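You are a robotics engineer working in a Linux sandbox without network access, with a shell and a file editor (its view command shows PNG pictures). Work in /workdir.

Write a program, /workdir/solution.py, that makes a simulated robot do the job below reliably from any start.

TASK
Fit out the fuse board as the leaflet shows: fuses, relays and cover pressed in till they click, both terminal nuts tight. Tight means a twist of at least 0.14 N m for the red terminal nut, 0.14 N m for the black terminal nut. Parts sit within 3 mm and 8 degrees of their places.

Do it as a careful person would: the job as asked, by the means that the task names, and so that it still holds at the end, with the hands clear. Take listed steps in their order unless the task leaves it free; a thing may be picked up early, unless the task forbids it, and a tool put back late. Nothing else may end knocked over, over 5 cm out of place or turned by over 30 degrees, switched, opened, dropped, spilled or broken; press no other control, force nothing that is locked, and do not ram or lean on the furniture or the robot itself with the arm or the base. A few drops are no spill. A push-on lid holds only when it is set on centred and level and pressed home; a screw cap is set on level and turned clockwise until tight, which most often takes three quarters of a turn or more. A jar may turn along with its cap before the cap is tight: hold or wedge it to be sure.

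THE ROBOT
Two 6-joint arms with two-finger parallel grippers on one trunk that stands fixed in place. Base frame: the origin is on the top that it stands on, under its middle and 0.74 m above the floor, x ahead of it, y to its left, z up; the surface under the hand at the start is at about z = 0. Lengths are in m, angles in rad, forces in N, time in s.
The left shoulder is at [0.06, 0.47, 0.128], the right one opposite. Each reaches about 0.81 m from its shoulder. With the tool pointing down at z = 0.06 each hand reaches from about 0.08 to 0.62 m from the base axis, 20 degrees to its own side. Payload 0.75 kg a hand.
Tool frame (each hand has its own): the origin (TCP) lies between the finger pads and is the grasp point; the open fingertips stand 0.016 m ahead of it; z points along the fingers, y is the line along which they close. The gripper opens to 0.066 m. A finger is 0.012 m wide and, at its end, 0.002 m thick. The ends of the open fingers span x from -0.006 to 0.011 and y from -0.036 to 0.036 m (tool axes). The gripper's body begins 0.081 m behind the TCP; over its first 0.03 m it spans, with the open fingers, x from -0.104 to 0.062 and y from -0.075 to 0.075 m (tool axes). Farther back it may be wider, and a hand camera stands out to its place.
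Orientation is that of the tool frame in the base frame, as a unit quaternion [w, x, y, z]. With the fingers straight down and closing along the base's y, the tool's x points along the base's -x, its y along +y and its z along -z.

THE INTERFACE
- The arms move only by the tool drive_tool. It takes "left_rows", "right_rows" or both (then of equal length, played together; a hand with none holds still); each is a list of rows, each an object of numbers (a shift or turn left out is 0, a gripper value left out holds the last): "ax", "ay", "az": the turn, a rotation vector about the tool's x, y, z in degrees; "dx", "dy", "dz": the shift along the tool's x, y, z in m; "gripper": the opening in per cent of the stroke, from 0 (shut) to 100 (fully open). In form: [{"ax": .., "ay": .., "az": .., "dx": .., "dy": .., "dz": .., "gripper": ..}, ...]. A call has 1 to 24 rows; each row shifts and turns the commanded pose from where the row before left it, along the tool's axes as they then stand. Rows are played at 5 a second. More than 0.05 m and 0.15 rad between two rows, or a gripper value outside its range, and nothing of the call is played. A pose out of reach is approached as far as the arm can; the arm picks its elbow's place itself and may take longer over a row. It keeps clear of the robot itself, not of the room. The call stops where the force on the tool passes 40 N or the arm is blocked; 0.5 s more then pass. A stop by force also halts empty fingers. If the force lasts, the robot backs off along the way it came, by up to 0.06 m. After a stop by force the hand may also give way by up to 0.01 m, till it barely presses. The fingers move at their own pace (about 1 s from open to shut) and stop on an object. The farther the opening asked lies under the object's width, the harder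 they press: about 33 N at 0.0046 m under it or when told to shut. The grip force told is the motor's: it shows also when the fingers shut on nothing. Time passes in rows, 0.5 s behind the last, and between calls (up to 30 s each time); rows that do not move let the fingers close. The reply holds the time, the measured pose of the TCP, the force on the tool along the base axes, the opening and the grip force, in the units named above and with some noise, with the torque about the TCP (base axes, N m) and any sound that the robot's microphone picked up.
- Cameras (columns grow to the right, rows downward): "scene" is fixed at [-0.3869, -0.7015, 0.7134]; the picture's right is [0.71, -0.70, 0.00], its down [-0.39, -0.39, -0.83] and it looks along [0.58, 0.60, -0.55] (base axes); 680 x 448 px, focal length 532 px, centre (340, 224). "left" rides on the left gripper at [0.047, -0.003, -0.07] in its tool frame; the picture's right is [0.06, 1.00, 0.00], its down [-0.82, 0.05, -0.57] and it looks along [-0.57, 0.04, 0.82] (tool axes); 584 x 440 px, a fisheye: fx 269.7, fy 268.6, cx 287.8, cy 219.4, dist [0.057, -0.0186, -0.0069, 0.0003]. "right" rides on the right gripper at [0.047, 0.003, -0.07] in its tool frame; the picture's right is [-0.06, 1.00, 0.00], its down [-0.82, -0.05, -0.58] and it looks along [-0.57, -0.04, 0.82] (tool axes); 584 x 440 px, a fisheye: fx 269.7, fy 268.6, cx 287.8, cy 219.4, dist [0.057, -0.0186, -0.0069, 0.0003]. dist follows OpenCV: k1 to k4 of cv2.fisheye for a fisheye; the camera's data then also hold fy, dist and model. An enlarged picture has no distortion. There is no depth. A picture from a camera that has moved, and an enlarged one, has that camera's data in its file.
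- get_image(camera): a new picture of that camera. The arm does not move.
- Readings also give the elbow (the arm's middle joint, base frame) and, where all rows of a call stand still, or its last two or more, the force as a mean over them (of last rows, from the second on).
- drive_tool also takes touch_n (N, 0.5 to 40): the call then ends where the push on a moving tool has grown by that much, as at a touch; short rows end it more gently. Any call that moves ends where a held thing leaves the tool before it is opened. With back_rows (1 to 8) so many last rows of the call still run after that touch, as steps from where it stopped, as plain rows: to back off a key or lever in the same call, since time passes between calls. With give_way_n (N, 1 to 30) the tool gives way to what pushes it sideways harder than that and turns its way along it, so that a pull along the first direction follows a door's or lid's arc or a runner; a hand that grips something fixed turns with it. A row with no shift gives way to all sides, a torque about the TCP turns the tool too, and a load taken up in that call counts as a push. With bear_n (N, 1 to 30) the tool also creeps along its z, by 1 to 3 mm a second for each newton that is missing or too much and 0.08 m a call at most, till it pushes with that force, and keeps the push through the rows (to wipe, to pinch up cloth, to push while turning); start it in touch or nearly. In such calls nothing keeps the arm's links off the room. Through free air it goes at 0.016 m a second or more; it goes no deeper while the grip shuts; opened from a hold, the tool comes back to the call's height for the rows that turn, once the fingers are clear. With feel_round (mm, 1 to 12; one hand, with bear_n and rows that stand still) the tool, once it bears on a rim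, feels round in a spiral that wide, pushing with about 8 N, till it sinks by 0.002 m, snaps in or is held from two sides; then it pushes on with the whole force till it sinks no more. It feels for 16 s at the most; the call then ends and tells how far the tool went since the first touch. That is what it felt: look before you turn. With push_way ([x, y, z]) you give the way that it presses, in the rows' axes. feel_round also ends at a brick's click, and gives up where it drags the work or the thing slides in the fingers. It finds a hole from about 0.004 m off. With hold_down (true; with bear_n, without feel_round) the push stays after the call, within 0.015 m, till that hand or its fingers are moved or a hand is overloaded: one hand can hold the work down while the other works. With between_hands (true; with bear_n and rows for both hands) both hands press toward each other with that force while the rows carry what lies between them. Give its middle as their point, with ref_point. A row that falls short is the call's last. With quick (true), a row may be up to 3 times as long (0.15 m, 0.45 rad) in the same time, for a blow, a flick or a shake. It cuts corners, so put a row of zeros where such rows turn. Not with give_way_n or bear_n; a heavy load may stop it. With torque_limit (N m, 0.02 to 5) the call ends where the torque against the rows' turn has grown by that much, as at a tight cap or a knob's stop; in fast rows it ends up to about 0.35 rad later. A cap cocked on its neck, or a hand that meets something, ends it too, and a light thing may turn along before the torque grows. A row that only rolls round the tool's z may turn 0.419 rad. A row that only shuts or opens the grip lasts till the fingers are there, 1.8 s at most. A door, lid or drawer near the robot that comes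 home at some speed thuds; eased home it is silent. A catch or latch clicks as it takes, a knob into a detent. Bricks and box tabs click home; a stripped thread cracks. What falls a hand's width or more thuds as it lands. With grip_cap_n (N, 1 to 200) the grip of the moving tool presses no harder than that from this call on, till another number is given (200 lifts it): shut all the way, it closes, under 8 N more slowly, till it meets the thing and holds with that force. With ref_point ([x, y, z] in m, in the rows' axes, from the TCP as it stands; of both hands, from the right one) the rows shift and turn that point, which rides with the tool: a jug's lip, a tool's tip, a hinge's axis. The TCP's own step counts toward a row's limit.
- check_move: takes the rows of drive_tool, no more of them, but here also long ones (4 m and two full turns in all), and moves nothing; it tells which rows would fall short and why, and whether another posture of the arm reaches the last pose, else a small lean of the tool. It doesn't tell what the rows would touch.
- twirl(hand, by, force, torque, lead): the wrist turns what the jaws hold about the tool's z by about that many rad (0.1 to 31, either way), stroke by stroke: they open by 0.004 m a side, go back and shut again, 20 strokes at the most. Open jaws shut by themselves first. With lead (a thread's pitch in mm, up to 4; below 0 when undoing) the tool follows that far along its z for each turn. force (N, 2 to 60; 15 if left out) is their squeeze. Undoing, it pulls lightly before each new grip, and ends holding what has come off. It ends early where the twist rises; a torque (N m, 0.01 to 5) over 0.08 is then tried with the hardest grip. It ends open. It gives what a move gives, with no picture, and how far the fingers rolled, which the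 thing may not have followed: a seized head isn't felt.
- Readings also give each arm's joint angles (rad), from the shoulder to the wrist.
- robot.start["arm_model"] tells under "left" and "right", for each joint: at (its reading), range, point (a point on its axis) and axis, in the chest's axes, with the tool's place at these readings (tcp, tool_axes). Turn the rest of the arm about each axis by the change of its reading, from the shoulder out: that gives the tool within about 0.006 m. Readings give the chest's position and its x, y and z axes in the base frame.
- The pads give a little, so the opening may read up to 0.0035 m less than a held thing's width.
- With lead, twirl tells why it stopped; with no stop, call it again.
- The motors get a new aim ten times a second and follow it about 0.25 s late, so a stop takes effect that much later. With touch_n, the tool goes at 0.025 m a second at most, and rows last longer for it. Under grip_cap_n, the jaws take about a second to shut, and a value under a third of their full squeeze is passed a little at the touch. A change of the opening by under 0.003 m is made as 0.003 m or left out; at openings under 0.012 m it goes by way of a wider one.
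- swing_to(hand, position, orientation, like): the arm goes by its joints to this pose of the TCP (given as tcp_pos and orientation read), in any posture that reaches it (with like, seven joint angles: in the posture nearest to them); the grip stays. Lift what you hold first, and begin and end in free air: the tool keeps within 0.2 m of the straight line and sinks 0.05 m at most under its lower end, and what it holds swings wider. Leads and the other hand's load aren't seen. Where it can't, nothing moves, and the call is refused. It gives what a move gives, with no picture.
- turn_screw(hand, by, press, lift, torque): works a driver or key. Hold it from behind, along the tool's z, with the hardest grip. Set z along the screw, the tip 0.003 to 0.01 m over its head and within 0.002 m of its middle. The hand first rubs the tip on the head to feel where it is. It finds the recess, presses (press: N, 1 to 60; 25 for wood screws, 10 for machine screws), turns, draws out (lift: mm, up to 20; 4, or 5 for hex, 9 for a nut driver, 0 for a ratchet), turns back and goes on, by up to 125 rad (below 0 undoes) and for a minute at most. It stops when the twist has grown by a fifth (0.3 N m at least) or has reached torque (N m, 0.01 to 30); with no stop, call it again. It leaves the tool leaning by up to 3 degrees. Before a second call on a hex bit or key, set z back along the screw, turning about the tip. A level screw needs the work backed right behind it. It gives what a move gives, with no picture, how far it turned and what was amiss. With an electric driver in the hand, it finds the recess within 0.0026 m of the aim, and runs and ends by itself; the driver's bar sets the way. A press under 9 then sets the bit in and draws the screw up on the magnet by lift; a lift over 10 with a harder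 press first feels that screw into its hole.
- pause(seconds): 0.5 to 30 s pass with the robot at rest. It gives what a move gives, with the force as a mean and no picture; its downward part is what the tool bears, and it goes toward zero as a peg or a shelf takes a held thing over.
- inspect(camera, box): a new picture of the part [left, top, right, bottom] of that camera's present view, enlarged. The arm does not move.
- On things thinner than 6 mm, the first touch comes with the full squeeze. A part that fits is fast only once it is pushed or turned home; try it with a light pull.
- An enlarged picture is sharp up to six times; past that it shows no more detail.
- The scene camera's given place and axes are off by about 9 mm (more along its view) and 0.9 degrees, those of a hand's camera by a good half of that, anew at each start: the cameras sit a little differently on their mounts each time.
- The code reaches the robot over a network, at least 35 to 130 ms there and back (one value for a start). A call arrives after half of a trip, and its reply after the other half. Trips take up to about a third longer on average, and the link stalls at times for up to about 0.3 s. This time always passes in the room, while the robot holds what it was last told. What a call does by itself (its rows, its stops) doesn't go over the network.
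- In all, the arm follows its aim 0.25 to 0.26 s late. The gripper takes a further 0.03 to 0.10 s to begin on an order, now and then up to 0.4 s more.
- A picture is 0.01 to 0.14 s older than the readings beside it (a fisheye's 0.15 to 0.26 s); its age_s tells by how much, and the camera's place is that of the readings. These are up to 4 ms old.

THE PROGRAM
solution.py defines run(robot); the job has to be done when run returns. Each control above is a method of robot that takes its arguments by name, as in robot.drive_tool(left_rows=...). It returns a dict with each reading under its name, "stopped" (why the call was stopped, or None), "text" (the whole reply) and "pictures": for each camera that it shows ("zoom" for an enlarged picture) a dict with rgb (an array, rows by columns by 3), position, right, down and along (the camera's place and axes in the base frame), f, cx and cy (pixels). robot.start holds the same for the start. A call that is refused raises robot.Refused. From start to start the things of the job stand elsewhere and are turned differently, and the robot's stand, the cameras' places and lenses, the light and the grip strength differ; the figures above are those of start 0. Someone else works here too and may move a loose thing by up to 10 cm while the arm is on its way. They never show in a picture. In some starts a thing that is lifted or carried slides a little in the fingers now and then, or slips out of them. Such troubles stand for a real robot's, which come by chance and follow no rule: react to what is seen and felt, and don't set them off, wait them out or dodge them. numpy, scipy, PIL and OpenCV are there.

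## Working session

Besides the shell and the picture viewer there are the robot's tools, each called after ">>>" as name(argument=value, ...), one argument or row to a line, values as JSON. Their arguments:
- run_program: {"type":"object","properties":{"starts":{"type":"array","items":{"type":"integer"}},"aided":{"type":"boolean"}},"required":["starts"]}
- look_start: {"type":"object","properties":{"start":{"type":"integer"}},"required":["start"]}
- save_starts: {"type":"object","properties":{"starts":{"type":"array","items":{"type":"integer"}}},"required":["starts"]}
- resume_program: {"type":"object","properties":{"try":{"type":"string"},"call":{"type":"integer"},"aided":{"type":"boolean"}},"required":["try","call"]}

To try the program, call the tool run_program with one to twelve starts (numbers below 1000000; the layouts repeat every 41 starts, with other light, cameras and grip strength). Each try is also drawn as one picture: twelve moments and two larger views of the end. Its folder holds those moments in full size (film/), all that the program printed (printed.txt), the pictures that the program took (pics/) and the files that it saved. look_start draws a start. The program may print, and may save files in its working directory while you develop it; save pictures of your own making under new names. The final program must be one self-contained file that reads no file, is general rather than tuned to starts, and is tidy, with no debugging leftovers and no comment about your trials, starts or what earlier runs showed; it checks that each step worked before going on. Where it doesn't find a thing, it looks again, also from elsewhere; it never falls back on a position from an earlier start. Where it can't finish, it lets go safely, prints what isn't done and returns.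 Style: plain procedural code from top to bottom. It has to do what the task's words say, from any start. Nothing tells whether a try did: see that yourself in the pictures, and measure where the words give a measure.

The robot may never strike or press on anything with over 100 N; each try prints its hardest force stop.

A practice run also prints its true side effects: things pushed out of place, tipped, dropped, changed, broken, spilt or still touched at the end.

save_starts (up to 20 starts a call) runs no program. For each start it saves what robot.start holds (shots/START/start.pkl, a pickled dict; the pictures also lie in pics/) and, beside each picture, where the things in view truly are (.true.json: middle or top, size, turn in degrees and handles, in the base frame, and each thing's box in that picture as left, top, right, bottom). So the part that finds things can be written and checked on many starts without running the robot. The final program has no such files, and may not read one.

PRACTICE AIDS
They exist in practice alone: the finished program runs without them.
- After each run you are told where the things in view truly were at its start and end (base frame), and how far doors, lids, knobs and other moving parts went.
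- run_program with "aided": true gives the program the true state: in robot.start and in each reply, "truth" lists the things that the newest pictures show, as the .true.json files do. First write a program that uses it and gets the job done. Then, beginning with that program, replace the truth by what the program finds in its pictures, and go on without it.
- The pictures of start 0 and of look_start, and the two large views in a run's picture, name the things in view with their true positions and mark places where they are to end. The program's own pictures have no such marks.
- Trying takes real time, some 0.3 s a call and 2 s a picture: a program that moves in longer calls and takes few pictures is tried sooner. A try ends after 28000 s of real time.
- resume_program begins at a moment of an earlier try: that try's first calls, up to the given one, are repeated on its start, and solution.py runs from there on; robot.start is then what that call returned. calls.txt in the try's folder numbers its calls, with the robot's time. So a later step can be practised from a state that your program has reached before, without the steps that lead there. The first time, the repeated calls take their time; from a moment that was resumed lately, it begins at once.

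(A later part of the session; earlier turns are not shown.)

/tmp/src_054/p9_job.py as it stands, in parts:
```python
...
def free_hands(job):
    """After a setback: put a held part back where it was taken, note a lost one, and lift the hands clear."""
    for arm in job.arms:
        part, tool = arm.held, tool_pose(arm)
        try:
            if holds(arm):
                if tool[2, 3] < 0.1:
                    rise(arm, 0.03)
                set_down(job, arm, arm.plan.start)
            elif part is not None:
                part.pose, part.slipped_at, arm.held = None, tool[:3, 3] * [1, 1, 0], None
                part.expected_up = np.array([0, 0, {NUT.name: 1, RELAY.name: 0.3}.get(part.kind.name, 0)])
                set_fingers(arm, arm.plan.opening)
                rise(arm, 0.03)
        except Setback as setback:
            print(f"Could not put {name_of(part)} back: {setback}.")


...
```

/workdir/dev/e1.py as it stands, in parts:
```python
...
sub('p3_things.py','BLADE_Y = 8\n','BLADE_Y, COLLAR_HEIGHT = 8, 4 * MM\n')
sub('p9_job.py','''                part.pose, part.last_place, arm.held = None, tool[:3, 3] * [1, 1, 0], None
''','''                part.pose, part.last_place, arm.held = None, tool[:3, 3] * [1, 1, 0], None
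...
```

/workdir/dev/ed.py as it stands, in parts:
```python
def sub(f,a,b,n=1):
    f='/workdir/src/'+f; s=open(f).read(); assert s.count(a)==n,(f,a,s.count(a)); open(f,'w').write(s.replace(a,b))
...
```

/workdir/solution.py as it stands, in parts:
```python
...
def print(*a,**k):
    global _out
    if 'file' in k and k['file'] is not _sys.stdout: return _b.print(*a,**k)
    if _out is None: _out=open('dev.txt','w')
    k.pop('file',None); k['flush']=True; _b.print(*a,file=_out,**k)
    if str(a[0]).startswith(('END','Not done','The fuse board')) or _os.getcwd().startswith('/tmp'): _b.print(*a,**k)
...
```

>>> run_program(
  starts=[205,207,211,212,217,219,228,232,235,236,237,241],
)

```text
start 205: the program ran to its end; ended at 1258 s after 722 calls; force stops 0; side effects: none; picture: runs/054_start205/film.png
truly, at the start (base frame, m): blue fuse middle [0.366, 0.113, 0.008], turned -178.0 degrees; red fuse middle [0.143, -0.002, 0.005], turned -120.0 degrees; orange fuse middle [0.166, -0.263, 0.005], turned -105.0 degrees; green fuse middle [0.069, 0.158, 0.005], turned -127.0 degrees; yellow fuse middle [0.162, 0.211, 0.005], turned -135.0 degrees; green fuse middle [0.415, 0.232, 0.005], turned 1.0 degrees; yellow fuse middle [0.198, 0.082, 0.005], turned -116.0 degrees; orange fuse middle [0.439, 0.12, 0.005], turned -178.0 degrees; black relay middle [0.369, 0.293, 0.018], turned -99.0 degrees; cream relay middle [0.349, 0.052, 0.018], turned -180.0 degrees; red terminal nut middle [0.084, -0.206, 0.008], turned -155.0 degrees; black terminal nut middle [0.412, -0.084, 0.008], turned 159.0 degrees; fuse cover middle [0.309, -0.437, 0.033], turned -60.0 degrees; leaflet middle [0.59, -0.038, 0.133], turned -95.0 degrees
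truly, at the end (base frame, m): blue fuse middle [0.334, 0.006, 0.043], turned -90.0 degrees; red fuse middle [0.334, -0.027, 0.043], turned -90.0 degrees; orange fuse middle [0.286, -0.093, 0.043], turned 90.0 degrees; green fuse middle [0.334, -0.093, 0.043], turned -90.0 degrees; yellow fuse middle [0.286, -0.06, 0.043], turned -90.0 degrees; green fuse middle [0.286, -0.027, 0.043], turned -90.0 degrees; yellow fuse middle [0.286, 0.006, 0.043], turned -90.0 degrees; orange fuse middle [0.334, -0.06, 0.043], turned -89.0 degrees; black relay middle [0.336, -0.14, 0.045], turned 88.0 degrees; cream relay middle [0.284, -0.141, 0.045], turned -90.0 degrees; red terminal nut middle [0.346, -0.21, 0.038], turned 161.0 degrees; black terminal nut middle [0.274, -0.21, 0.038], turned 145.0 degrees; fuse cover middle [0.31, -0.072, 0.053], turned -90.0 degrees
The fuse board is fitted out.
END t 1257.8 calls 722 pics 110 {'thud': 0, 'pop': 0, 'crack': 0, 'left the tool': 0, 'snap': 11} setbacks 0 MB 257 cpu 73

start 207: the program ran to its end; ended at 1457 s after 831 calls; force stops 0; side effects: none; picture: runs/054_start207/film.png
truly, at the start (base frame, m): blue fuse middle [0.428, 0.028, 0.005], turned -107.0 degrees; red fuse middle [0.081, 0.185, 0.005], turned -2.0 degrees; orange fuse middle [0.176, 0.08, 0.005], turned 170.0 degrees; green fuse middle [0.394, 0.171, 0.005], turned 35.0 degrees; yellow fuse middle [0.24, 0.312, 0.007], turned -69.0 degrees; green fuse middle [0.125, -0.007, 0.005], turned -37.0 degrees; yellow fuse middle [0.435, 0.158, 0.005], turned 99.0 degrees; orange fuse middle [0.493, 0.338, 0.005], turned 21.0 degrees; black relay middle [0.18, 0.254, 0.018], turned 135.0 degrees; cream relay middle [0.332, 0.374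, 0.018], turned 4.0 degrees; red terminal nut middle [0.154, -0.154, 0.008], turned 97.0 degrees; black terminal nut middle [0.212, -0.12, 0.008], turned 136.0 degrees; fuse cover middle [0.385, -0.37, 0.033], turned -24.0 degrees; leaflet middle [0.567, 0.01, 0.133], turned -91.0 degrees
truly, at the end (base frame, m): blue fuse middle [0.334, 0.056, 0.043], turned -90.0 degrees; red fuse middle [0.334, 0.023, 0.043], turned -90.0 degrees; orange fuse middle [0.334, -0.01, 0.043], turned -90.0 degrees; green fuse middle [0.334, -0.043, 0.043], turned -90.0 degrees; yellow fuse middle [0.286, -0.01, 0.043], turned -90.0 degrees; green fuse middle [0.286, 0.023, 0.044], turned 89.0 degrees; yellow fuse middle [0.286, 0.056, 0.043], turned -90.0 degrees; orange fuse middle [0.286, -0.043, 0.044], turned -89.0 degrees; black relay middle [0.336, -0.091, 0.045], turned -90.0 degrees; cream relay middle [0.284, -0.09, 0.044], turned 89.0 degrees; red terminal nut middle [0.346, -0.16, 0.038], turned 66.0 degrees; black terminal nut middle [0.274, -0.16, 0.038], turned 136.0 degrees; fuse cover middle [0.31, -0.022, 0.053], turned 90.0 degrees
The fuse board is fitted out.
END t 1456.9 calls 831 pics 132 {'thud': 0, 'pop': 0, 'crack': 0, 'left the tool': 0, 'snap': 11} setbacks 0 MB 260 cpu 95

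start 211: the program ran to its end; ended at 1613 s after 1149 calls; force stops 0; side effects: none; picture: runs/054_start211/film.png
truly, at the start (base frame, m): blue fuse middle [0.135, -0.125, 0.005], turned 66.0 degrees; red fuse middle [0.145, 0.185, 0.005], turned 116.0 degrees; orange fuse middle [0.067, 0.156, 0.005], turned -63.0 degrees; green fuse middle [0.208, 0.1, 0.013], turned 87.0 degrees; yellow fuse middle [0.142, -0.067, 0.005], turned -121.0 degrees; green fuse middle [0.388, 0.268, 0.005], turned 41.0 degrees; yellow fuse middle [0.315, 0.104, 0.007], turned 151.0 degrees; orange fuse middle [0.202, 0.067, 0.005], turned 149.0 degrees; black relay middle [0.147, 0.082, 0.018], turned 77.0 degrees; cream relay middle [0.127, -0.007, 0.018], turned 74.0 degrees; red terminal nut middle [0.17, -0.288, 0.008], turned 56.0 degrees; black terminal nut middle [0.055, -0.074, 0.008], turned 79.0 degrees; fuse cover middle [0.279, -0.384, 0.033], turned 88.0 degrees; leaflet middle [0.526, -0.018, 0.133], turned -98.0 degrees
truly, at the end (base frame, m): blue fuse middle [0.284, 0.006, 0.043], turned 90.0 degrees; red fuse middle [0.284, -0.027, 0.043], turned -90.0 degrees; orange fuse middle [0.236, -0.093, 0.043], turned -90.0 degrees; green fuse middle [0.284, -0.093, 0.043], turned -89.0 degrees; yellow fuse middle [0.236, 0.006, 0.043], turned -91.0 degrees; green fuse middle [0.236, -0.027, 0.043], turned -90.0 degrees; yellow fuse middle [0.236, -0.06, 0.043], turned -91.0 degrees; orange fuse middle [0.284, -0.06, 0.043], turned -90.0 degrees; black relay middle [0.285, -0.14, 0.045], turned 90.0 degrees; cream relay middle [0.234, -0.14, 0.045], turned 89.0 degrees; red terminal nut middle [0.296, -0.21, 0.038], turned 56.0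 degrees; black terminal nut middle [0.224, -0.21, 0.038], turned 3.0 degrees; fuse cover middle [0.26, -0.072, 0.053], turned 90.0 degrees
The fuse board is fitted out.
END t 1613.4 calls 1149 pics 153 {'thud': 0, 'pop': 0, 'crack': 0, 'left the tool': 0, 'snap': 11} setbacks 2 MB 281 cpu 153

start 212: the program ran to its end; ended at 1505 s after 950 calls; force stops 0; side effects: none; picture: runs/054_start212/film.png
truly, at the start (base frame, m): blue fuse middle [0.44, -0.069, 0.005], turned -19.0 degrees; red fuse middle [0.437, 0.059, 0.005], turned 7.0 degrees; orange fuse middle [0.297, 0.314, 0.008], turned -80.0 degrees; green fuse middle [0.173, 0.318, 0.005], turned 120.0 degrees; yellow fuse middle [0.101, 0.157, 0.005], turned -51.0 degrees; green fuse middle [0.167, 0.139, 0.005], turned -93.0 degrees; yellow fuse middle [0.399, 0.131, 0.005], turned -92.0 degrees; orange fuse middle [0.189, -0.055, 0.005], turned -99.0 degrees; black relay middle [0.096, 0.003, 0.018], turned -32.0 degrees; cream relay middle [0.421, 0.207, 0.018], turned -17.0 degrees; red terminal nut middle [0.129, -0.244, 0.008], turned -71.0 degrees; black terminal nut middle [0.125, -0.068, 0.008], turned 126.0 degrees; fuse cover middle [0.287, -0.352, 0.033], turned 136.0 degrees; leaflet middle [0.592, -0.079, 0.133], turned -86.0 degrees
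truly, at the end (base frame, m): blue fuse middle [0.334, 0.056, 0.043], turned 90.0 degrees; red fuse middle [0.334, 0.022, 0.043], turned -90.0 degrees; orange fuse middle [0.286, -0.043, 0.043], turned -90.0 degrees; green fuse middle [0.286, 0.023, 0.043], turned -89.0 degrees; yellow fuse middle [0.286, -0.01, 0.043], turned -90.0 degrees; green fuse middle [0.334, -0.043, 0.043], turned -90.0 degrees; yellow fuse middle [0.286, 0.056, 0.044], turned -90.0 degrees; orange fuse middle [0.334, -0.01, 0.043], turned 90.0 degrees; black relay middle [0.336, -0.09, 0.045], turned -90.0 degrees; cream relay middle [0.284, -0.09, 0.044], turned 89.0 degrees; red terminal nut middle [0.346, -0.16, 0.038], turned -100.0 degrees; black terminal nut middle [0.274, -0.16, 0.038], turned 95.0 degrees; fuse cover middle [0.31, -0.022, 0.053], turned 90.0 degrees
The fuse board is fitted out.
END t 1505.4 calls 950 pics 147 {'thud': 0, 'pop': 0, 'crack': 0, 'left the tool': 0, 'snap': 11} setbacks 2 MB 247 cpu 106

start 217: the program ran to its end; ended at 1516 s after 981 calls; force stops 0; side effects: none; picture: runs/054_start217/film.png
truly, at the start (base frame, m): blue fuse middle [0.412, 0.199, 0.008], turned 138.0 degrees; red fuse middle [0.329, 0.423, 0.005], turned -78.0 degrees; orange fuse middle [0.225, 0.038, 0.005], turned 31.0 degrees; green fuse middle [0.283, 0.161, 0.005], turned 119.0 degrees; yellow fuse middle [0.519, 0.003, 0.005], turned 161.0 degrees; green fuse middle [0.279, 0.286, 0.009], turned 0.0 degrees; yellow fuse middle [0.168, 0.242, 0.005], turned 37.0 degrees; orange fuse middle [0.21, 0.169, 0.005], turned -71.0 degrees; black relay middle [0.458, 0.338, 0.018], turned -136.0 degrees; cream relay middle [0.452, 0.07,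 0.018], turned 58.0 degrees; red terminal nut middle [0.152, -0.078, 0.008], turned -23.0 degrees; black terminal nut middle [0.427, -0.195, 0.008], turned -11.0 degrees; fuse cover middle [0.308, -0.333, 0.033], turned -9.0 degrees; leaflet middle [0.66, 0.001, 0.133], turned -91.0 degrees
truly, at the end (base frame, m): blue fuse middle [0.384, 0.105, 0.043], turned -90.0 degrees; red fuse middle [0.384, 0.073, 0.043], turned -90.0 degrees; orange fuse middle [0.384, 0.04, 0.043], turned -90.0 degrees; green fuse middle [0.336, 0.073, 0.043], turned 91.0 degrees; yellow fuse middle [0.336, 0.106, 0.044], turned -90.0 degrees; green fuse middle [0.384, 0.007, 0.043], turned -90.0 degrees; yellow fuse middle [0.336, 0.04, 0.044], turned -90.0 degrees; orange fuse middle [0.336, 0.007, 0.043], turned -91.0 degrees; black relay middle [0.386, -0.04, 0.044], turned -91.0 degrees; cream relay middle [0.334, -0.041, 0.045], turned 90.0 degrees; red terminal nut middle [0.396, -0.11, 0.038], turned -80.0 degrees; black terminal nut middle [0.324, -0.11, 0.038], turned 19.0 degrees; fuse cover middle [0.36, 0.028, 0.053], turned -90.0 degrees
The fuse board is fitted out.
END t 1516.2 calls 981 pics 151 {'thud': 0, 'pop': 0, 'crack': 0, 'left the tool': 0, 'snap': 11} setbacks 3 MB 240 cpu 98

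start 219: the program ran to its end; ended at 1332 s after 908 calls; force stops 0; side effects: none; picture: runs/054_start219/film.png
truly, at the start (base frame, m): blue fuse middle [0.373, 0.161, 0.01], turned -178.0 degrees; red fuse middle [0.164, 0.349, 0.005], turned -125.0 degrees; orange fuse middle [0.063, 0.181, 0.005], turned 60.0 degrees; green fuse middle [0.374, 0.284, 0.021], turned 90.0 degrees; yellow fuse middle [0.548, 0.296, 0.005], turned 125.0 degrees; green fuse middle [0.131, 0.168, 0.005], turned -123.0 degrees; yellow fuse middle [0.481, 0.117, 0.005], turned -86.0 degrees; orange fuse middle [0.267, 0.418, 0.005], turned -163.0 degrees; black relay middle [0.229, 0.135, 0.018], turned 92.0 degrees; cream relay middle [0.109, 0.053, 0.018], turned -174.0 degrees; red terminal nut middle [0.23, 0.085, 0.008], turned 147.0 degrees; black terminal nut middle [0.474, -0.076, 0.008], turned -120.0 degrees; fuse cover middle [0.382, -0.344, 0.033], turned -31.0 degrees; leaflet middle [0.627, 0.009, 0.133], turned -94.0 degrees
truly, at the end (base frame, m): blue fuse middle [0.384, 0.106, 0.043], turned 90.0 degrees; red fuse middle [0.384, 0.073, 0.043], turned -90.0 degrees; orange fuse middle [0.384, 0.04, 0.043], turned -90.0 degrees; green fuse middle [0.384, 0.007, 0.043], turned -90.0 degrees; yellow fuse middle [0.336, 0.04, 0.043], turned -91.0 degrees; green fuse middle [0.336, 0.073, 0.043], turned -90.0 degrees; yellow fuse middle [0.336, 0.106, 0.043], turned -90.0 degrees; orange fuse middle [0.336, 0.007, 0.043], turned -90.0 degrees; black relay middle [0.386, -0.04, 0.045], turned -90.0 degrees; cream relay middle [0.334, -0.04, 0.045], turned 90.0 degrees; red terminal nut middle [0.396, -0.11, 0.038], turned 118.0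 degrees; black terminal nut middle [0.324, -0.11, 0.038], turned 138.0 degrees; fuse cover middle [0.36, 0.028, 0.053], turned -90.0 degrees
The fuse board is fitted out.
END t 1331.8 calls 908 pics 130 {'thud': 0, 'pop': 0, 'crack': 0, 'left the tool': 0, 'snap': 11} setbacks 1 MB 291 cpu 123

start 228: the program ran to its end; ended at 1839 s after 1240 calls; force stops 0; side effects: none; picture: runs/054_start228/film.png
truly, at the start (base frame, m): blue fuse middle [0.244, 0.192, 0.009], turned 90.0 degrees; red fuse middle [0.073, -0.083, 0.005], turned -170.0 degrees; orange fuse middle [0.316, 0.263, 0.008], turned 178.0 degrees; green fuse middle [0.248, 0.308, 0.02], turned 180.0 degrees; yellow fuse middle [0.365, -0.035, 0.005], turned -45.0 degrees; green fuse middle [0.034, 0.141, 0.005], turned -140.0 degrees; yellow fuse middle [0.351, 0.234, 0.005], turned 2.0 degrees; orange fuse middle [0.132, 0.182, 0.005], turned -51.0 degrees; black relay middle [0.14, 0.135, 0.018], turned -2.0 degrees; cream relay middle [0.433, 0.389, 0.018], turned -100.0 degrees; red terminal nut middle [-0.043, -0.197, 0.008], turned 10.0 degrees; black terminal nut middle [0.071, -0.349, 0.008], turned -152.0 degrees; fuse cover middle [0.36, -0.251, 0.033], turned -135.0 degrees; leaflet middle [0.518, 0.123, 0.133], turned -92.0 degrees
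truly, at the end (base frame, m): blue fuse middle [0.284, 0.105, 0.044], turned -90.0 degrees; red fuse middle [0.284, 0.073, 0.043], turned 90.0 degrees; orange fuse middle [0.284, 0.04, 0.043], turned -90.0 degrees; green fuse middle [0.284, 0.007, 0.043], turned -90.0 degrees; yellow fuse middle [0.236, 0.106, 0.043], turned 90.0 degrees; green fuse middle [0.236, 0.073, 0.043], turned -90.0 degrees; yellow fuse middle [0.236, 0.04, 0.043], turned -89.0 degrees; orange fuse middle [0.236, 0.007, 0.043], turned -89.0 degrees; black relay middle [0.286, -0.04, 0.044], turned -89.0 degrees; cream relay middle [0.234, -0.041, 0.045], turned 90.0 degrees; red terminal nut middle [0.296, -0.11, 0.038], turned -51.0 degrees; black terminal nut middle [0.224, -0.11, 0.038], turned -150.0 degrees; fuse cover middle [0.26, 0.028, 0.053], turned -90.0 degrees
The fuse board is fitted out.
END t 1839.0 calls 1240 pics 158 {'thud': 0, 'pop': 0, 'crack': 0, 'left the tool': 1, 'snap': 11} setbacks 1 MB 314 cpu 310

start 232: the program ran to its end; ended at 1479 s after 936 calls; force stops 0; side effects: none; picture: runs/054_start232/film.png
truly, at the start (base frame, m): blue fuse middle [0.399, 0.169, 0.005], turned 108.0 degrees; red fuse middle [0.2, 0.218, 0.005], turned 69.0 degrees; orange fuse middle [0.357, 0.44, 0.005], turned -111.0 degrees; green fuse middle [0.215, 0.409, 0.005], turned -45.0 degrees; yellow fuse middle [0.468, -0.005, 0.005], turned 167.0 degrees; green fuse middle [0.465, 0.211, 0.005], turned 121.0 degrees; yellow fuse middle [0.239, 0.037, 0.005], turned -100.0 degrees; orange fuse middle [0.304, 0.36, 0.011], turned -90.0 degrees; black relay middle [0.226, 0.092, 0.018], turned 113.0 degrees; cream relay middle [0.482, 0.32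, 0.018], turned 99.0 degrees; red terminal nut middle [0.188, -0.027, 0.008], turned 27.0 degrees; black terminal nut middle [0.198, -0.138, 0.008], turned 1.0 degrees; fuse cover middle [0.27, -0.289, 0.033], turned -81.0 degrees; leaflet middle [0.615, 0.107, 0.133], turned -91.0 degrees
truly, at the end (base frame, m): blue fuse middle [0.384, 0.106, 0.044], turned -90.0 degrees; red fuse middle [0.384, 0.073, 0.043], turned -90.0 degrees; orange fuse middle [0.384, 0.039, 0.043], turned -90.0 degrees; green fuse middle [0.336, 0.073, 0.043], turned -89.0 degrees; yellow fuse middle [0.336, 0.106, 0.043], turned 90.0 degrees; green fuse middle [0.384, 0.007, 0.043], turned -89.0 degrees; yellow fuse middle [0.336, 0.04, 0.043], turned -90.0 degrees; orange fuse middle [0.336, 0.007, 0.043], turned -90.0 degrees; black relay middle [0.386, -0.04, 0.044], turned 90.0 degrees; cream relay middle [0.334, -0.04, 0.044], turned 90.0 degrees; red terminal nut middle [0.396, -0.11, 0.038], turned -3.0 degrees; black terminal nut middle [0.324, -0.11, 0.038], turned 1.0 degrees; fuse cover middle [0.36, 0.028, 0.053], turned -90.0 degrees
The fuse board is fitted out.
END t 1479.1 calls 936 pics 141 {'thud': 0, 'pop': 0, 'crack': 0, 'left the tool': 0, 'snap': 11} setbacks 2 MB 268 cpu 104

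start 235: the program ran to its end; ended at 1520 s after 1046 calls; force stops 0; side effects: none; picture: runs/054_start235/film.png
truly, at the start (base frame, m): blue fuse middle [0.396, 0.341, 0.005], turned -177.0 degrees; red fuse middle [0.24, 0.382, 0.005], turned -31.0 degrees; orange fuse middle [0.141, -0.038, 0.005], turned 155.0 degrees; green fuse middle [0.299, 0.148, 0.008], turned 94.0 degrees; yellow fuse middle [0.071, -0.046, 0.005], turned 0.0 degrees; green fuse middle [0.029, 0.201, 0.005], turned 168.0 degrees; yellow fuse middle [0.379, 0.059, 0.005], turned 13.0 degrees; orange fuse middle [0.155, 0.188, 0.005], turned -165.0 degrees; black relay middle [0.404, 0.209, 0.018], turned 89.0 degrees; cream relay middle [0.143, -0.112, 0.018], turned -121.0 degrees; red terminal nut middle [0.2, -0.458, 0.008], turned 49.0 degrees; black terminal nut middle [0.108, 0.069, 0.008], turned -77.0 degrees; fuse cover middle [0.326, -0.321, 0.033], turned 103.0 degrees; leaflet middle [0.538, 0.018, 0.133], turned -92.0 degrees
truly, at the end (base frame, m): blue fuse middle [0.284, 0.056, 0.043], turned -90.0 degrees; red fuse middle [0.284, 0.023, 0.043], turned -90.0 degrees; orange fuse middle [0.284, -0.01, 0.043], turned 90.0 degrees; green fuse middle [0.284, -0.043, 0.044], turned -90.0 degrees; yellow fuse middle [0.236, -0.01, 0.043], turned 90.0 degrees; green fuse middle [0.236, 0.023, 0.043], turned -90.0 degrees; yellow fuse middle [0.236, 0.056, 0.043], turned -90.0 degrees; orange fuse middle [0.236, -0.043, 0.043], turned -90.0 degrees; black relay middle [0.286, -0.09, 0.044], turned 90.0 degrees; cream relay middle [0.234, -0.09, 0.045], turned -91.0 degrees; red terminal nut middle [0.296, -0.16, 0.038], turned -160.0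 degrees; black terminal nut middle [0.224, -0.16, 0.038], turned -107.0 degrees; fuse cover middle [0.26, -0.022, 0.053], turned 90.0 degrees
The fuse board is fitted out.
END t 1520.4 calls 1046 pics 135 {'thud': 0, 'pop': 0, 'crack': 0, 'left the tool': 0, 'snap': 11} setbacks 0 MB 240 cpu 114

start 236: the program ran to its end; ended at 1688 s after 1135 calls; force stops 0; side effects: none; picture: runs/054_start236/film.png
truly, at the start (base frame, m): blue fuse middle [0.099, 0.287, 0.005], turned -32.0 degrees; red fuse middle [0.376, 0.164, 0.009], turned -180.0 degrees; orange fuse middle [0.23, -0.056, 0.005], turned 131.0 degrees; green fuse middle [0.425, 0.298, 0.008], turned -180.0 degrees; yellow fuse middle [0.404, 0.36, 0.011], turned -90.0 degrees; green fuse middle [0.233, 0.05, 0.005], turned 78.0 degrees; yellow fuse middle [0.195, 0.415, 0.005], turned 34.0 degrees; orange fuse middle [0.05, 0.108, 0.005], turned -115.0 degrees; black relay middle [0.465, 0.024, 0.018], turned 148.0 degrees; cream relay middle [0.163, 0.013, 0.018], turned -152.0 degrees; red terminal nut middle [0.45, -0.188, 0.008], turned 100.0 degrees; black terminal nut middle [0.079, -0.233, 0.008], turned -112.0 degrees; fuse cover middle [0.462, -0.314, 0.033], turned -18.0 degrees
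truly, at the end (base frame, m): blue fuse middle [0.384, 0.106, 0.043], turned -90.0 degrees; red fuse middle [0.384, 0.073, 0.043], turned -89.0 degrees; orange fuse middle [0.384, 0.04, 0.043], turned 90.0 degrees; green fuse middle [0.336, 0.073, 0.043], turned -89.0 degrees; yellow fuse middle [0.336, 0.04, 0.043], turned -91.0 degrees; green fuse middle [0.384, 0.007, 0.043], turned 90.0 degrees; yellow fuse middle [0.336, 0.106, 0.043], turned -90.0 degrees; orange fuse middle [0.336, 0.008, 0.043], turned -90.0 degrees; black relay middle [0.386, -0.04, 0.044], turned 90.0 degrees; cream relay middle [0.334, -0.04, 0.045], turned -90.0 degrees; red terminal nut middle [0.396, -0.11, 0.038], turned 101.0 degrees; black terminal nut middle [0.324, -0.11, 0.038], turned -141.0 degrees; fuse cover middle [0.36, 0.028, 0.053], turned -90.0 degrees
The fuse board is fitted out.
END t 1688.4 calls 1135 pics 156 {'thud': 0, 'pop': 0, 'crack': 0, 'left the tool': 0, 'snap': 11} setbacks 1 MB 322 cpu 148

start 237: the program ran to its end; ended at 1719 s after 960 calls; force stops 0; side effects: none; picture: runs/054_start237/film.png
truly, at the start (base frame, m): blue fuse middle [0.448, 0.209, 0.005], turned -141.0 degrees; red fuse middle [0.328, 0.136, 0.017], turned 52.0 degrees; orange fuse middle [0.191, -0.096, 0.005], turned 149.0 degrees; green fuse middle [0.105, 0.206, 0.005], turned 67.0 degrees; yellow fuse middle [0.179, 0.006, 0.005], turned -24.0 degrees; green fuse middle [0.251, 0.109, 0.005], turned -160.0 degrees; yellow fuse middle [0.382, 0.138, 0.005], turned 102.0 degrees; orange fuse middle [0.188, 0.259, 0.005], turned -53.0 degrees; black relay middle [0.193, 0.103, 0.018], turned -157.0 degrees; cream relay middle [0.465, 0.343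, 0.018], turned -18.0 degrees; red terminal nut middle [0.332, -0.235, 0.008], turned 143.0 degrees; black terminal nut middle [0.394, -0.259, 0.008], turned 69.0 degrees; fuse cover middle [0.302, -0.392, 0.033], turned -8.0 degrees; leaflet middle [0.533, -0.099, 0.133], turned -89.0 degrees
truly, at the end (base frame, m): blue fuse middle [0.334, 0.056, 0.043], turned -90.0 degrees; red fuse middle [0.334, 0.023, 0.043], turned 90.0 degrees; orange fuse middle [0.334, -0.01, 0.044], turned 90.0 degrees; green fuse middle [0.334, -0.043, 0.043], turned -90.0 degrees; yellow fuse middle [0.286, -0.011, 0.044], turned 90.0 degrees; green fuse middle [0.286, 0.023, 0.043], turned -90.0 degrees; yellow fuse middle [0.286, 0.056, 0.043], turned -91.0 degrees; orange fuse middle [0.286, -0.043, 0.043], turned -90.0 degrees; black relay middle [0.336, -0.091, 0.045], turned -90.0 degrees; cream relay middle [0.284, -0.09, 0.044], turned 89.0 degrees; red terminal nut middle [0.346, -0.16, 0.038], turned 84.0 degrees; black terminal nut middle [0.274, -0.16, 0.038], turned -123.0 degrees; fuse cover middle [0.31, -0.022, 0.053], turned 90.0 degrees
The fuse board is fitted out.
END t 1718.5 calls 960 pics 148 {'thud': 0, 'pop': 0, 'crack': 0, 'left the tool': 0, 'snap': 11} setbacks 0 MB 332 cpu 175

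start 241: the program ran to its end; ended at 1270 s after 882 calls; force stops 0; side effects: none; picture: runs/054_start241/film.png
truly, at the start (base frame, m): blue fuse middle [0.429, 0.03, 0.005], turned -137.0 degrees; red fuse middle [0.269, 0.251, 0.025], turned -140.0 degrees; orange fuse middle [0.418, 0.088, 0.005], turned 171.0 degrees; green fuse middle [0.185, 0.226, 0.005], turned 93.0 degrees; yellow fuse middle [0.143, 0.009, 0.005], turned 121.0 degrees; green fuse middle [0.081, 0.222, 0.005], turned -178.0 degrees; yellow fuse middle [0.162, 0.095, 0.005], turned 87.0 degrees; orange fuse middle [0.212, -0.016, 0.005], turned -117.0 degrees; black relay middle [0.415, -0.056, 0.018], turned 130.0 degrees; cream relay middle [0.201, -0.153, 0.018], turned 73.0 degrees; red terminal nut middle [0.085, -0.208, 0.008], turned -69.0 degrees; black terminal nut middle [0.184, -0.409, 0.008], turned 52.0 degrees; fuse cover middle [0.369, -0.367, 0.033], turned -144.0 degrees; leaflet middle [0.605, -0.101, 0.133], turned -90.0 degrees
truly, at the end (base frame, m): blue fuse middle [0.334, 0.006, 0.043], turned -90.0 degrees; red fuse middle [0.334, -0.027, 0.043], turned -90.0 degrees; orange fuse middle [0.334, -0.06, 0.043], turned -89.0 degrees; green fuse middle [0.334, -0.093, 0.043], turned 90.0 degrees; yellow fuse middle [0.286, 0.006, 0.043], turned 89.0 degrees; green fuse middle [0.286, -0.027, 0.043], turned -91.0 degrees; yellow fuse middle [0.286, -0.06, 0.043], turned 91.0 degrees; orange fuse middle [0.286, -0.093, 0.043], turned 89.0 degrees; black relay middle [0.336, -0.14, 0.045], turned 90.0 degrees; cream relay middle [0.284, -0.14, 0.045], turned 90.0 degrees; red terminal nut middle [0.346, -0.21, 0.038], turned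 -112.0 degrees; black terminal nut middle [0.274, -0.21, 0.038], turned 38.0 degrees; fuse cover middle [0.31, -0.072, 0.053], turned -90.0 degrees
The fuse board is fitted out.
END t 1269.5 calls 882 pics 122 {'thud': 0, 'pop': 0, 'crack': 0, 'left the tool': 0, 'snap': 11} setbacks 0 MB 257 cpu 94
```

```bash
cd /workdir/runs; for r in 054_*; do grep -B7 -A1 Setback $r/dev.txt | grep -v "^CK\|RECOVER" | cut -c1-170 | sed "s/^/${r#054_start} /"; done
```

```text
211 PART 3 green fuse 264@383
211   exam 269@394 (array([206.76,  90.68,   4.5 ]), 'zaxis', array([0., 1., 0.]), 'sure', 0.13, 'flat', True)
211   pick 270@394 left cost 10.0 [166.31  -0.    68.89 -16.12   0.     5.52] 0.041
211     inhand 280@409 0.8 [-1.36 -2.63 -0.61  4.27 -2.47  1.19]
211     refit [  0.14   1.54  -0.07   0.63  -1.2  -10.99] w 0.0278
211     inhand 284@417 0.84 [ 0.03  0.   -0.04 -0.03 -0.01  0.14]
211 Setback with the green fuse: it has turned in the fingers.
211 --
211     inhand 353@495 0.96 [0.   0.   0.02 0.01 0.01 0.04]
211     board [-0.08 -0.55 -0.52]
211     lined 357@500 [ 0.51 -0.3  -0.06  1.16  0.94 15.23] 3 
211     crept 358@501 [-0.26  0.42  0.07 -1.67  0.01 10.63] 3 
211     felt 359@505 [-0.75  1.53 -0.33 -4.35 -0.08  5.89] 3 stopped in row 2 (left hand): it sank and bears again, or is
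211     crept 360@508 [-0.64  1.26 -0.56 -4.04 -0.03 23.47] 3 
211     inhand 361@508 0.96 [ 0.14 -0.    0.53 -0.34 -0.11  0.38]
211 Setback with the green fuse: it has turned in the fingers.
212   stage [-69.29  69.29  69.29 500.   275.     4.5 ] cpu 3
212   pick 271@456 left cost 3.3 [  0.    90.01   0.   -13.3    0.     6.  ] 0.041
212     inhand 281@471 0.9 [ 0.19 -0.01 -0.06  0.11  0.23  0.71]
212     refit [ 0.43  0.01  0.11  0.12 -0.44 -0.4 ] w 0.028
212     inhand 283@473 0.88 [ 0.15 -0.46 -0.42  0.18 -0.02  0.03]
212   exam 291@484 (array([501.2 , 272.94,   4.5 ]), 'zaxis', array([0., 1., 0.]), 'sure', 0.13, 'flat', True)
212   pick 291@484 left cost 5.7 [171.2   -0.    55.63 -14.44   0.     9.66] 0.041
212 Setback with the yellow fuse: something is in the fingers' way.
212 --
212     inhand 348@564 0.96 [ 0.01  0.    0.02  0.02  0.01 -0.06]
212     board [ 0.45 -1.2   2.18]
212     lined 351@567 [-0.22  0.33  0.04 -0.9  -0.32 14.5 ] 4 
212     crept 352@569 [-0.17 -0.72 -0.17  3.39 -0.53 11.52] 4 
212     felt 353@577 [ 1.36 -1.93 -0.16  3.15 -2.01  6.02] 4 stopped in row 2 (left hand): it sank and bears again, or is
212     pressed 356@580 [ 1.7  -2.52 -0.09  4.04 -1.99  5.53] 4 
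212     inhand 357@580 0.96 [-0.    0.    0.02  1.33  0.01  0.37]
212 Setback with the yellow fuse: it has turned in the fingers.
217     board [ 0.26 -0.64  1.35]
217     lined 98@198 [-0.34  0.09 -0.09  0.46  0.39 15.26] 1 
217     crept 99@200 [ 0.13 -0.7   0.23  1.73  0.19 10.3 ] 1 
217     pressed 102@204 [ 0.38 -1.81 -0.07  3.31 -0.57 10.16] 1 
217     inhand 103@204 1.0 [-0.03  0.    0.16  0.32  0.    0.37]
217     crept 104@207 [ 0.39 -1.96 -0.01  3.53  0.62 26.98] 1 
217     inhand 105@207 1.0 [-0.03  0.    0.14 -0.01  0.01  0.02]
217 Setback with the red fuse: it has turned in the fingers.
217 --
217 PART 2 orange fuse 231@328
217   exam 235@335 (array([218.32,  33.18,   4.5 ]), 'zaxis', array([-0.87, -0.5 , -0.  ]), 'sure', 0.15, 'flat', True)
217   pick 245@335 left cost 8.2 [  -0.   -129.01   -0.     15.5     0.      6.76] 0.041
217     inhand 255@348 0.93 [-0.11  0.   -0.13  1.47  0.16 -0.02]
217     refit [ 0.65 -0.78  0.09 -1.38 -0.32  0.11] w 0.0278
217     inhand 257@353 1.0 [0.   0.   0.06 0.14 0.08 0.87]
217 Setback with the orange fuse: it has slid too far in the fingers.
217 --
217   stage [ -0.   -90.01  -0.   225.    75.     4.5 ] cpu 3
217   pick 490@628 left cost 3.3 [-127.29    0.    127.29   13.3    -0.      6.  ] 0.041
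217     inhand 498@643 0.93 [ 0.24 -0.01 -0.01  0.17 -0.14  0.24]
217     refit [ 0.67  0.01 -0.03 -0.26 -0.94 -0.87] w 0.0278
217     inhand 500@648 0.95 [-0.24 -0.   -0.04 -0.28 -0.07  0.1 ]
217   exam 510@659 (array([226.48,  76.54,   4.5 ]), 'zaxis', array([-1.,  0., -0.]), 'sure', 0.14, 'flat', True)
217   pick 513@659 left cost 5.6 [  -0.   -144.01   -0.     14.4     0.     12.16] 0.041
217 Setback with the green fuse: it is not where it was.
219   search 48@110 15 missing []
219 PART 0 blue fuse 48@110
219   exam 52@120 (array([380.05, 163.88,   8.41]), 'zaxis', array([ 0.96,  0.  , -0.29]), 'sure', 0.15, 'flat', False)
219   stage [ 144.49   -0.36 -106.64  475.    200.      8.41] cpu 11
219   pick 55@120 left cost 6.3 [-64.92  45.46 -59.24 -10.73   8.86  -8.39] 0.046
219 Setback with the blue fuse: the fingers did not get it.
228 TIPS 725@890 True
228 PART 7 orange fuse 725@890
228   exam 729@895 (array([132.98, 183.77,   4.5 ]), 'zaxis', array([-0.62,  0.79,  0.  ]), 'sure', 0.16, 'flat', True)
228   pick 731@895 left cost 8.4 [169.69  -0.    60.09 -14.48   0.    13.11] 0.041
228     inhand 742@914 0.96 [ 0.05 -0.   -0.28 -0.55  0.1   1.51]
228     refit [ 0.14  0.03 -0.    1.99 -1.68  0.18] w 0.028
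228 Setback with the orange fuse: the left arm was stopped: stopped in row 4 (left hand): the held thing left the tool; the commanded pose is now the measured one.
232     crept 217@346 [-0.01  0.3   0.34 -0.14 -0.58  7.97] 3 
232     pressed 220@349 [ 0.19  0.55  0.71  0.   -0.76  0.61] 4 
232 PART 4 yellow fuse 222@353
232   exam 226@360 (array([468.57,  -9.45,   4.5 ]), 'zaxis', array([ 0.97, -0.24, -0.  ]), 'sure', 0.16, 'flat', True)
232   stage [  90.74  -52.39   90.74  425.   -225.      4.5 ] cpu 3
232   pick 226@360 right cost 5.5 [-103.25    0.    147.46   15.4    -0.     -2.41] 0.041
232 Setback with the yellow fuse: something is in the fingers' way.
232 --
232     inhand 284@463 1.0 [ 0.    0.    0.08 -0.01  0.01 -0.14]
232     board [-1.15  0.36  0.7 ]
232     lined 287@466 [ 0.06  0.09  0.37 -0.05  0.5  16.29] 4 
232     crept 288@469 [ 0.22  0.87 -0.43 -2.01  0.9  10.86] 4 
232     felt 290@487 [ 1.17  2.57 -0.16 -4.18  0.52  2.94] 4 stopped in row 2 (right hand): the force on the tool changed
232     crept 291@490 [ 0.85  1.9  -0.12 -3.3   0.59 22.33] 4 
232     inhand 292@490 1.0 [ 0.04 -0.    0.1   0.15 -0.    1.36]
232 Setback with the yellow fuse: it has turned in the fingers.
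236   stage [-110.41  -29.58 -110.41  225.    150.      4.5 ] cpu 3
236   pick 243@306 left cost 3.3 [ -0.   -90.01  -0.    13.3    0.    -4.5 ] 0.041
236     inhand 253@326 0.98 [ 0.31  0.01 -0.02 -0.32  0.06 -1.83]
236     refit [-0.08  0.01  0.05 -0.04  0.55  1.06] w 0.0278
236     inhand 255@328 0.98 [-0.03 -0.01  0.01 -0.24 -0.06 -0.21]
236   exam 265@341 (array([226.13, 149.9 ,   4.5 ]), 'zaxis', array([0.87, 0.5 , 0.  ]), 'sure', 0.13, 'flat', True)
236   pick 265@341 left cost 6.2 [168.06  -0.    64.51 -15.59   0.    10.59] 0.041
236 Setback with the red fuse: it is not where it was.
```

```bash
cd /workdir/dev; python3 - <<'E'
from ed import *
sub('p9_job.py',"""        except Setback as setback:
            print(f"Could not put""","""        except (Setback, job.robot.Refused) as setback:
            print(f"Could not put""",1)
E
python3 build.py; cp ../solution.py /tmp/final_055.py; python3 - <<'E'
import ast,re,collections
s=open('/workdir/solution.py').read(); t=ast.parse(s)
names=collections.Counter(re.findall(r'[A-Za-z_]\w*',s))
top=[n.name for n in t.body if isinstance(n,(ast.FunctionDef,ast.ClassDef))]+[x.id for n in t.body if isinstance(n,ast.Assign) for g in n.targets for x in ast.walk(g) if isinstance(x,ast.Name)]
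print('unused top',[n for n in top if names[n]<2])
for f in [n for n in t.body if isinstance(n,ast.FunctionDef)]:
    st={x.id for x in ast.walk(f) if isinstance(x,ast.Name) and isinstance(x.ctx,ast.Store)}|{a.arg for a in f.args.args}
    ld={x.id for x in ast.walk(f) if isinstance(x,ast.Name) and isinstance(x.ctx,ast.Load)}
    if st-ld-{'_'}: print(f.name,st-ld)
print(max(map(len,s.split('\n'))),sum(len(l)>140 for l in s.split('\n')),re.findall(r'open\(|pickle|import \w+|print\(',s))
E
grep -n "#" ../solution.py | grep -v "# ----" | cut -c1-150; tail -22 ../solution.py
```

```text
1988 lines
unused top []
142 6 ['import SimpleNamespace', 'import cv2', 'import numpy', 'import Rotation', 'print(', 'print(', 'print(', 'print(', 'print(']
95:# An arm's errors: joint offsets, sag under gravity, the camera's mount and the arm's foot.
417:# A model lists points on edges, with the two faces that meet there and the way the picture
418:# changes across the edge (1 rising, -1 falling, 0 not used) as an outline and as a crease.
566:# The board's frame has its origin on the table under the board's middle, x toward the studs
567:# and y toward the back row. Sizes are in millimetres.
591:# The leaflet's frame has its origin under the sheet's middle and y pointing away from the reader.
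631:# What the leaflet asks for, in its order: colour, kind and seat on the board.
1388:# A grip is the tool's pose in the part's frame.
def make_job(robot):
    sounds = []
    parts = [Record(colour=colour, kind=kind, seat=seat, pose=None, slipped_at=None, fitted=False, scale=1, sureness=0,
                    flat=True, seen_from=None, failed_grips=[], expected_up=np.array([0, 0, kind is not FUSE]))
             for colour, kind, seat in STEPS]
    return Record(robot=robot, arms=[make_arm(robot, "left", 1, sounds), make_arm(robot, "right", -1, sounds)], parts=parts,
                  sightings=[], board_place=np.zeros(3), leaflet_found=False, setbacks=0, random=np.random.default_rng(0))


def run(robot):
    job = make_job(robot)
    going = persist(job, "the first look round", lambda: search(job, job.parts, survey(job)), 3)
    for _ in range(len(job.parts) + 4):
        part = next((part for part in job.parts if not part.fitted), None)
        if not going or part is None:
            break
        going = (persist(job, name_of(part), lambda: part.fitted or fit_part(job, part), 10)
                 and persist(job, "a loose part", lambda: check_fitted(job, part.pose[:3, 3]), 2))
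    for arm in job.arms:
        persist(job, f"the {arm.name} arm's way back", lambda: travel(job, arm, arm.rest), 3)
    undone = [name_of(part) for part in job.parts if not part.fitted] + ["a part that has come loose"] * (unlatched(job) > 0)
    print(f"Not done: {', '.join(undone)}." if undone else "The fuse board is fitted out.")
```

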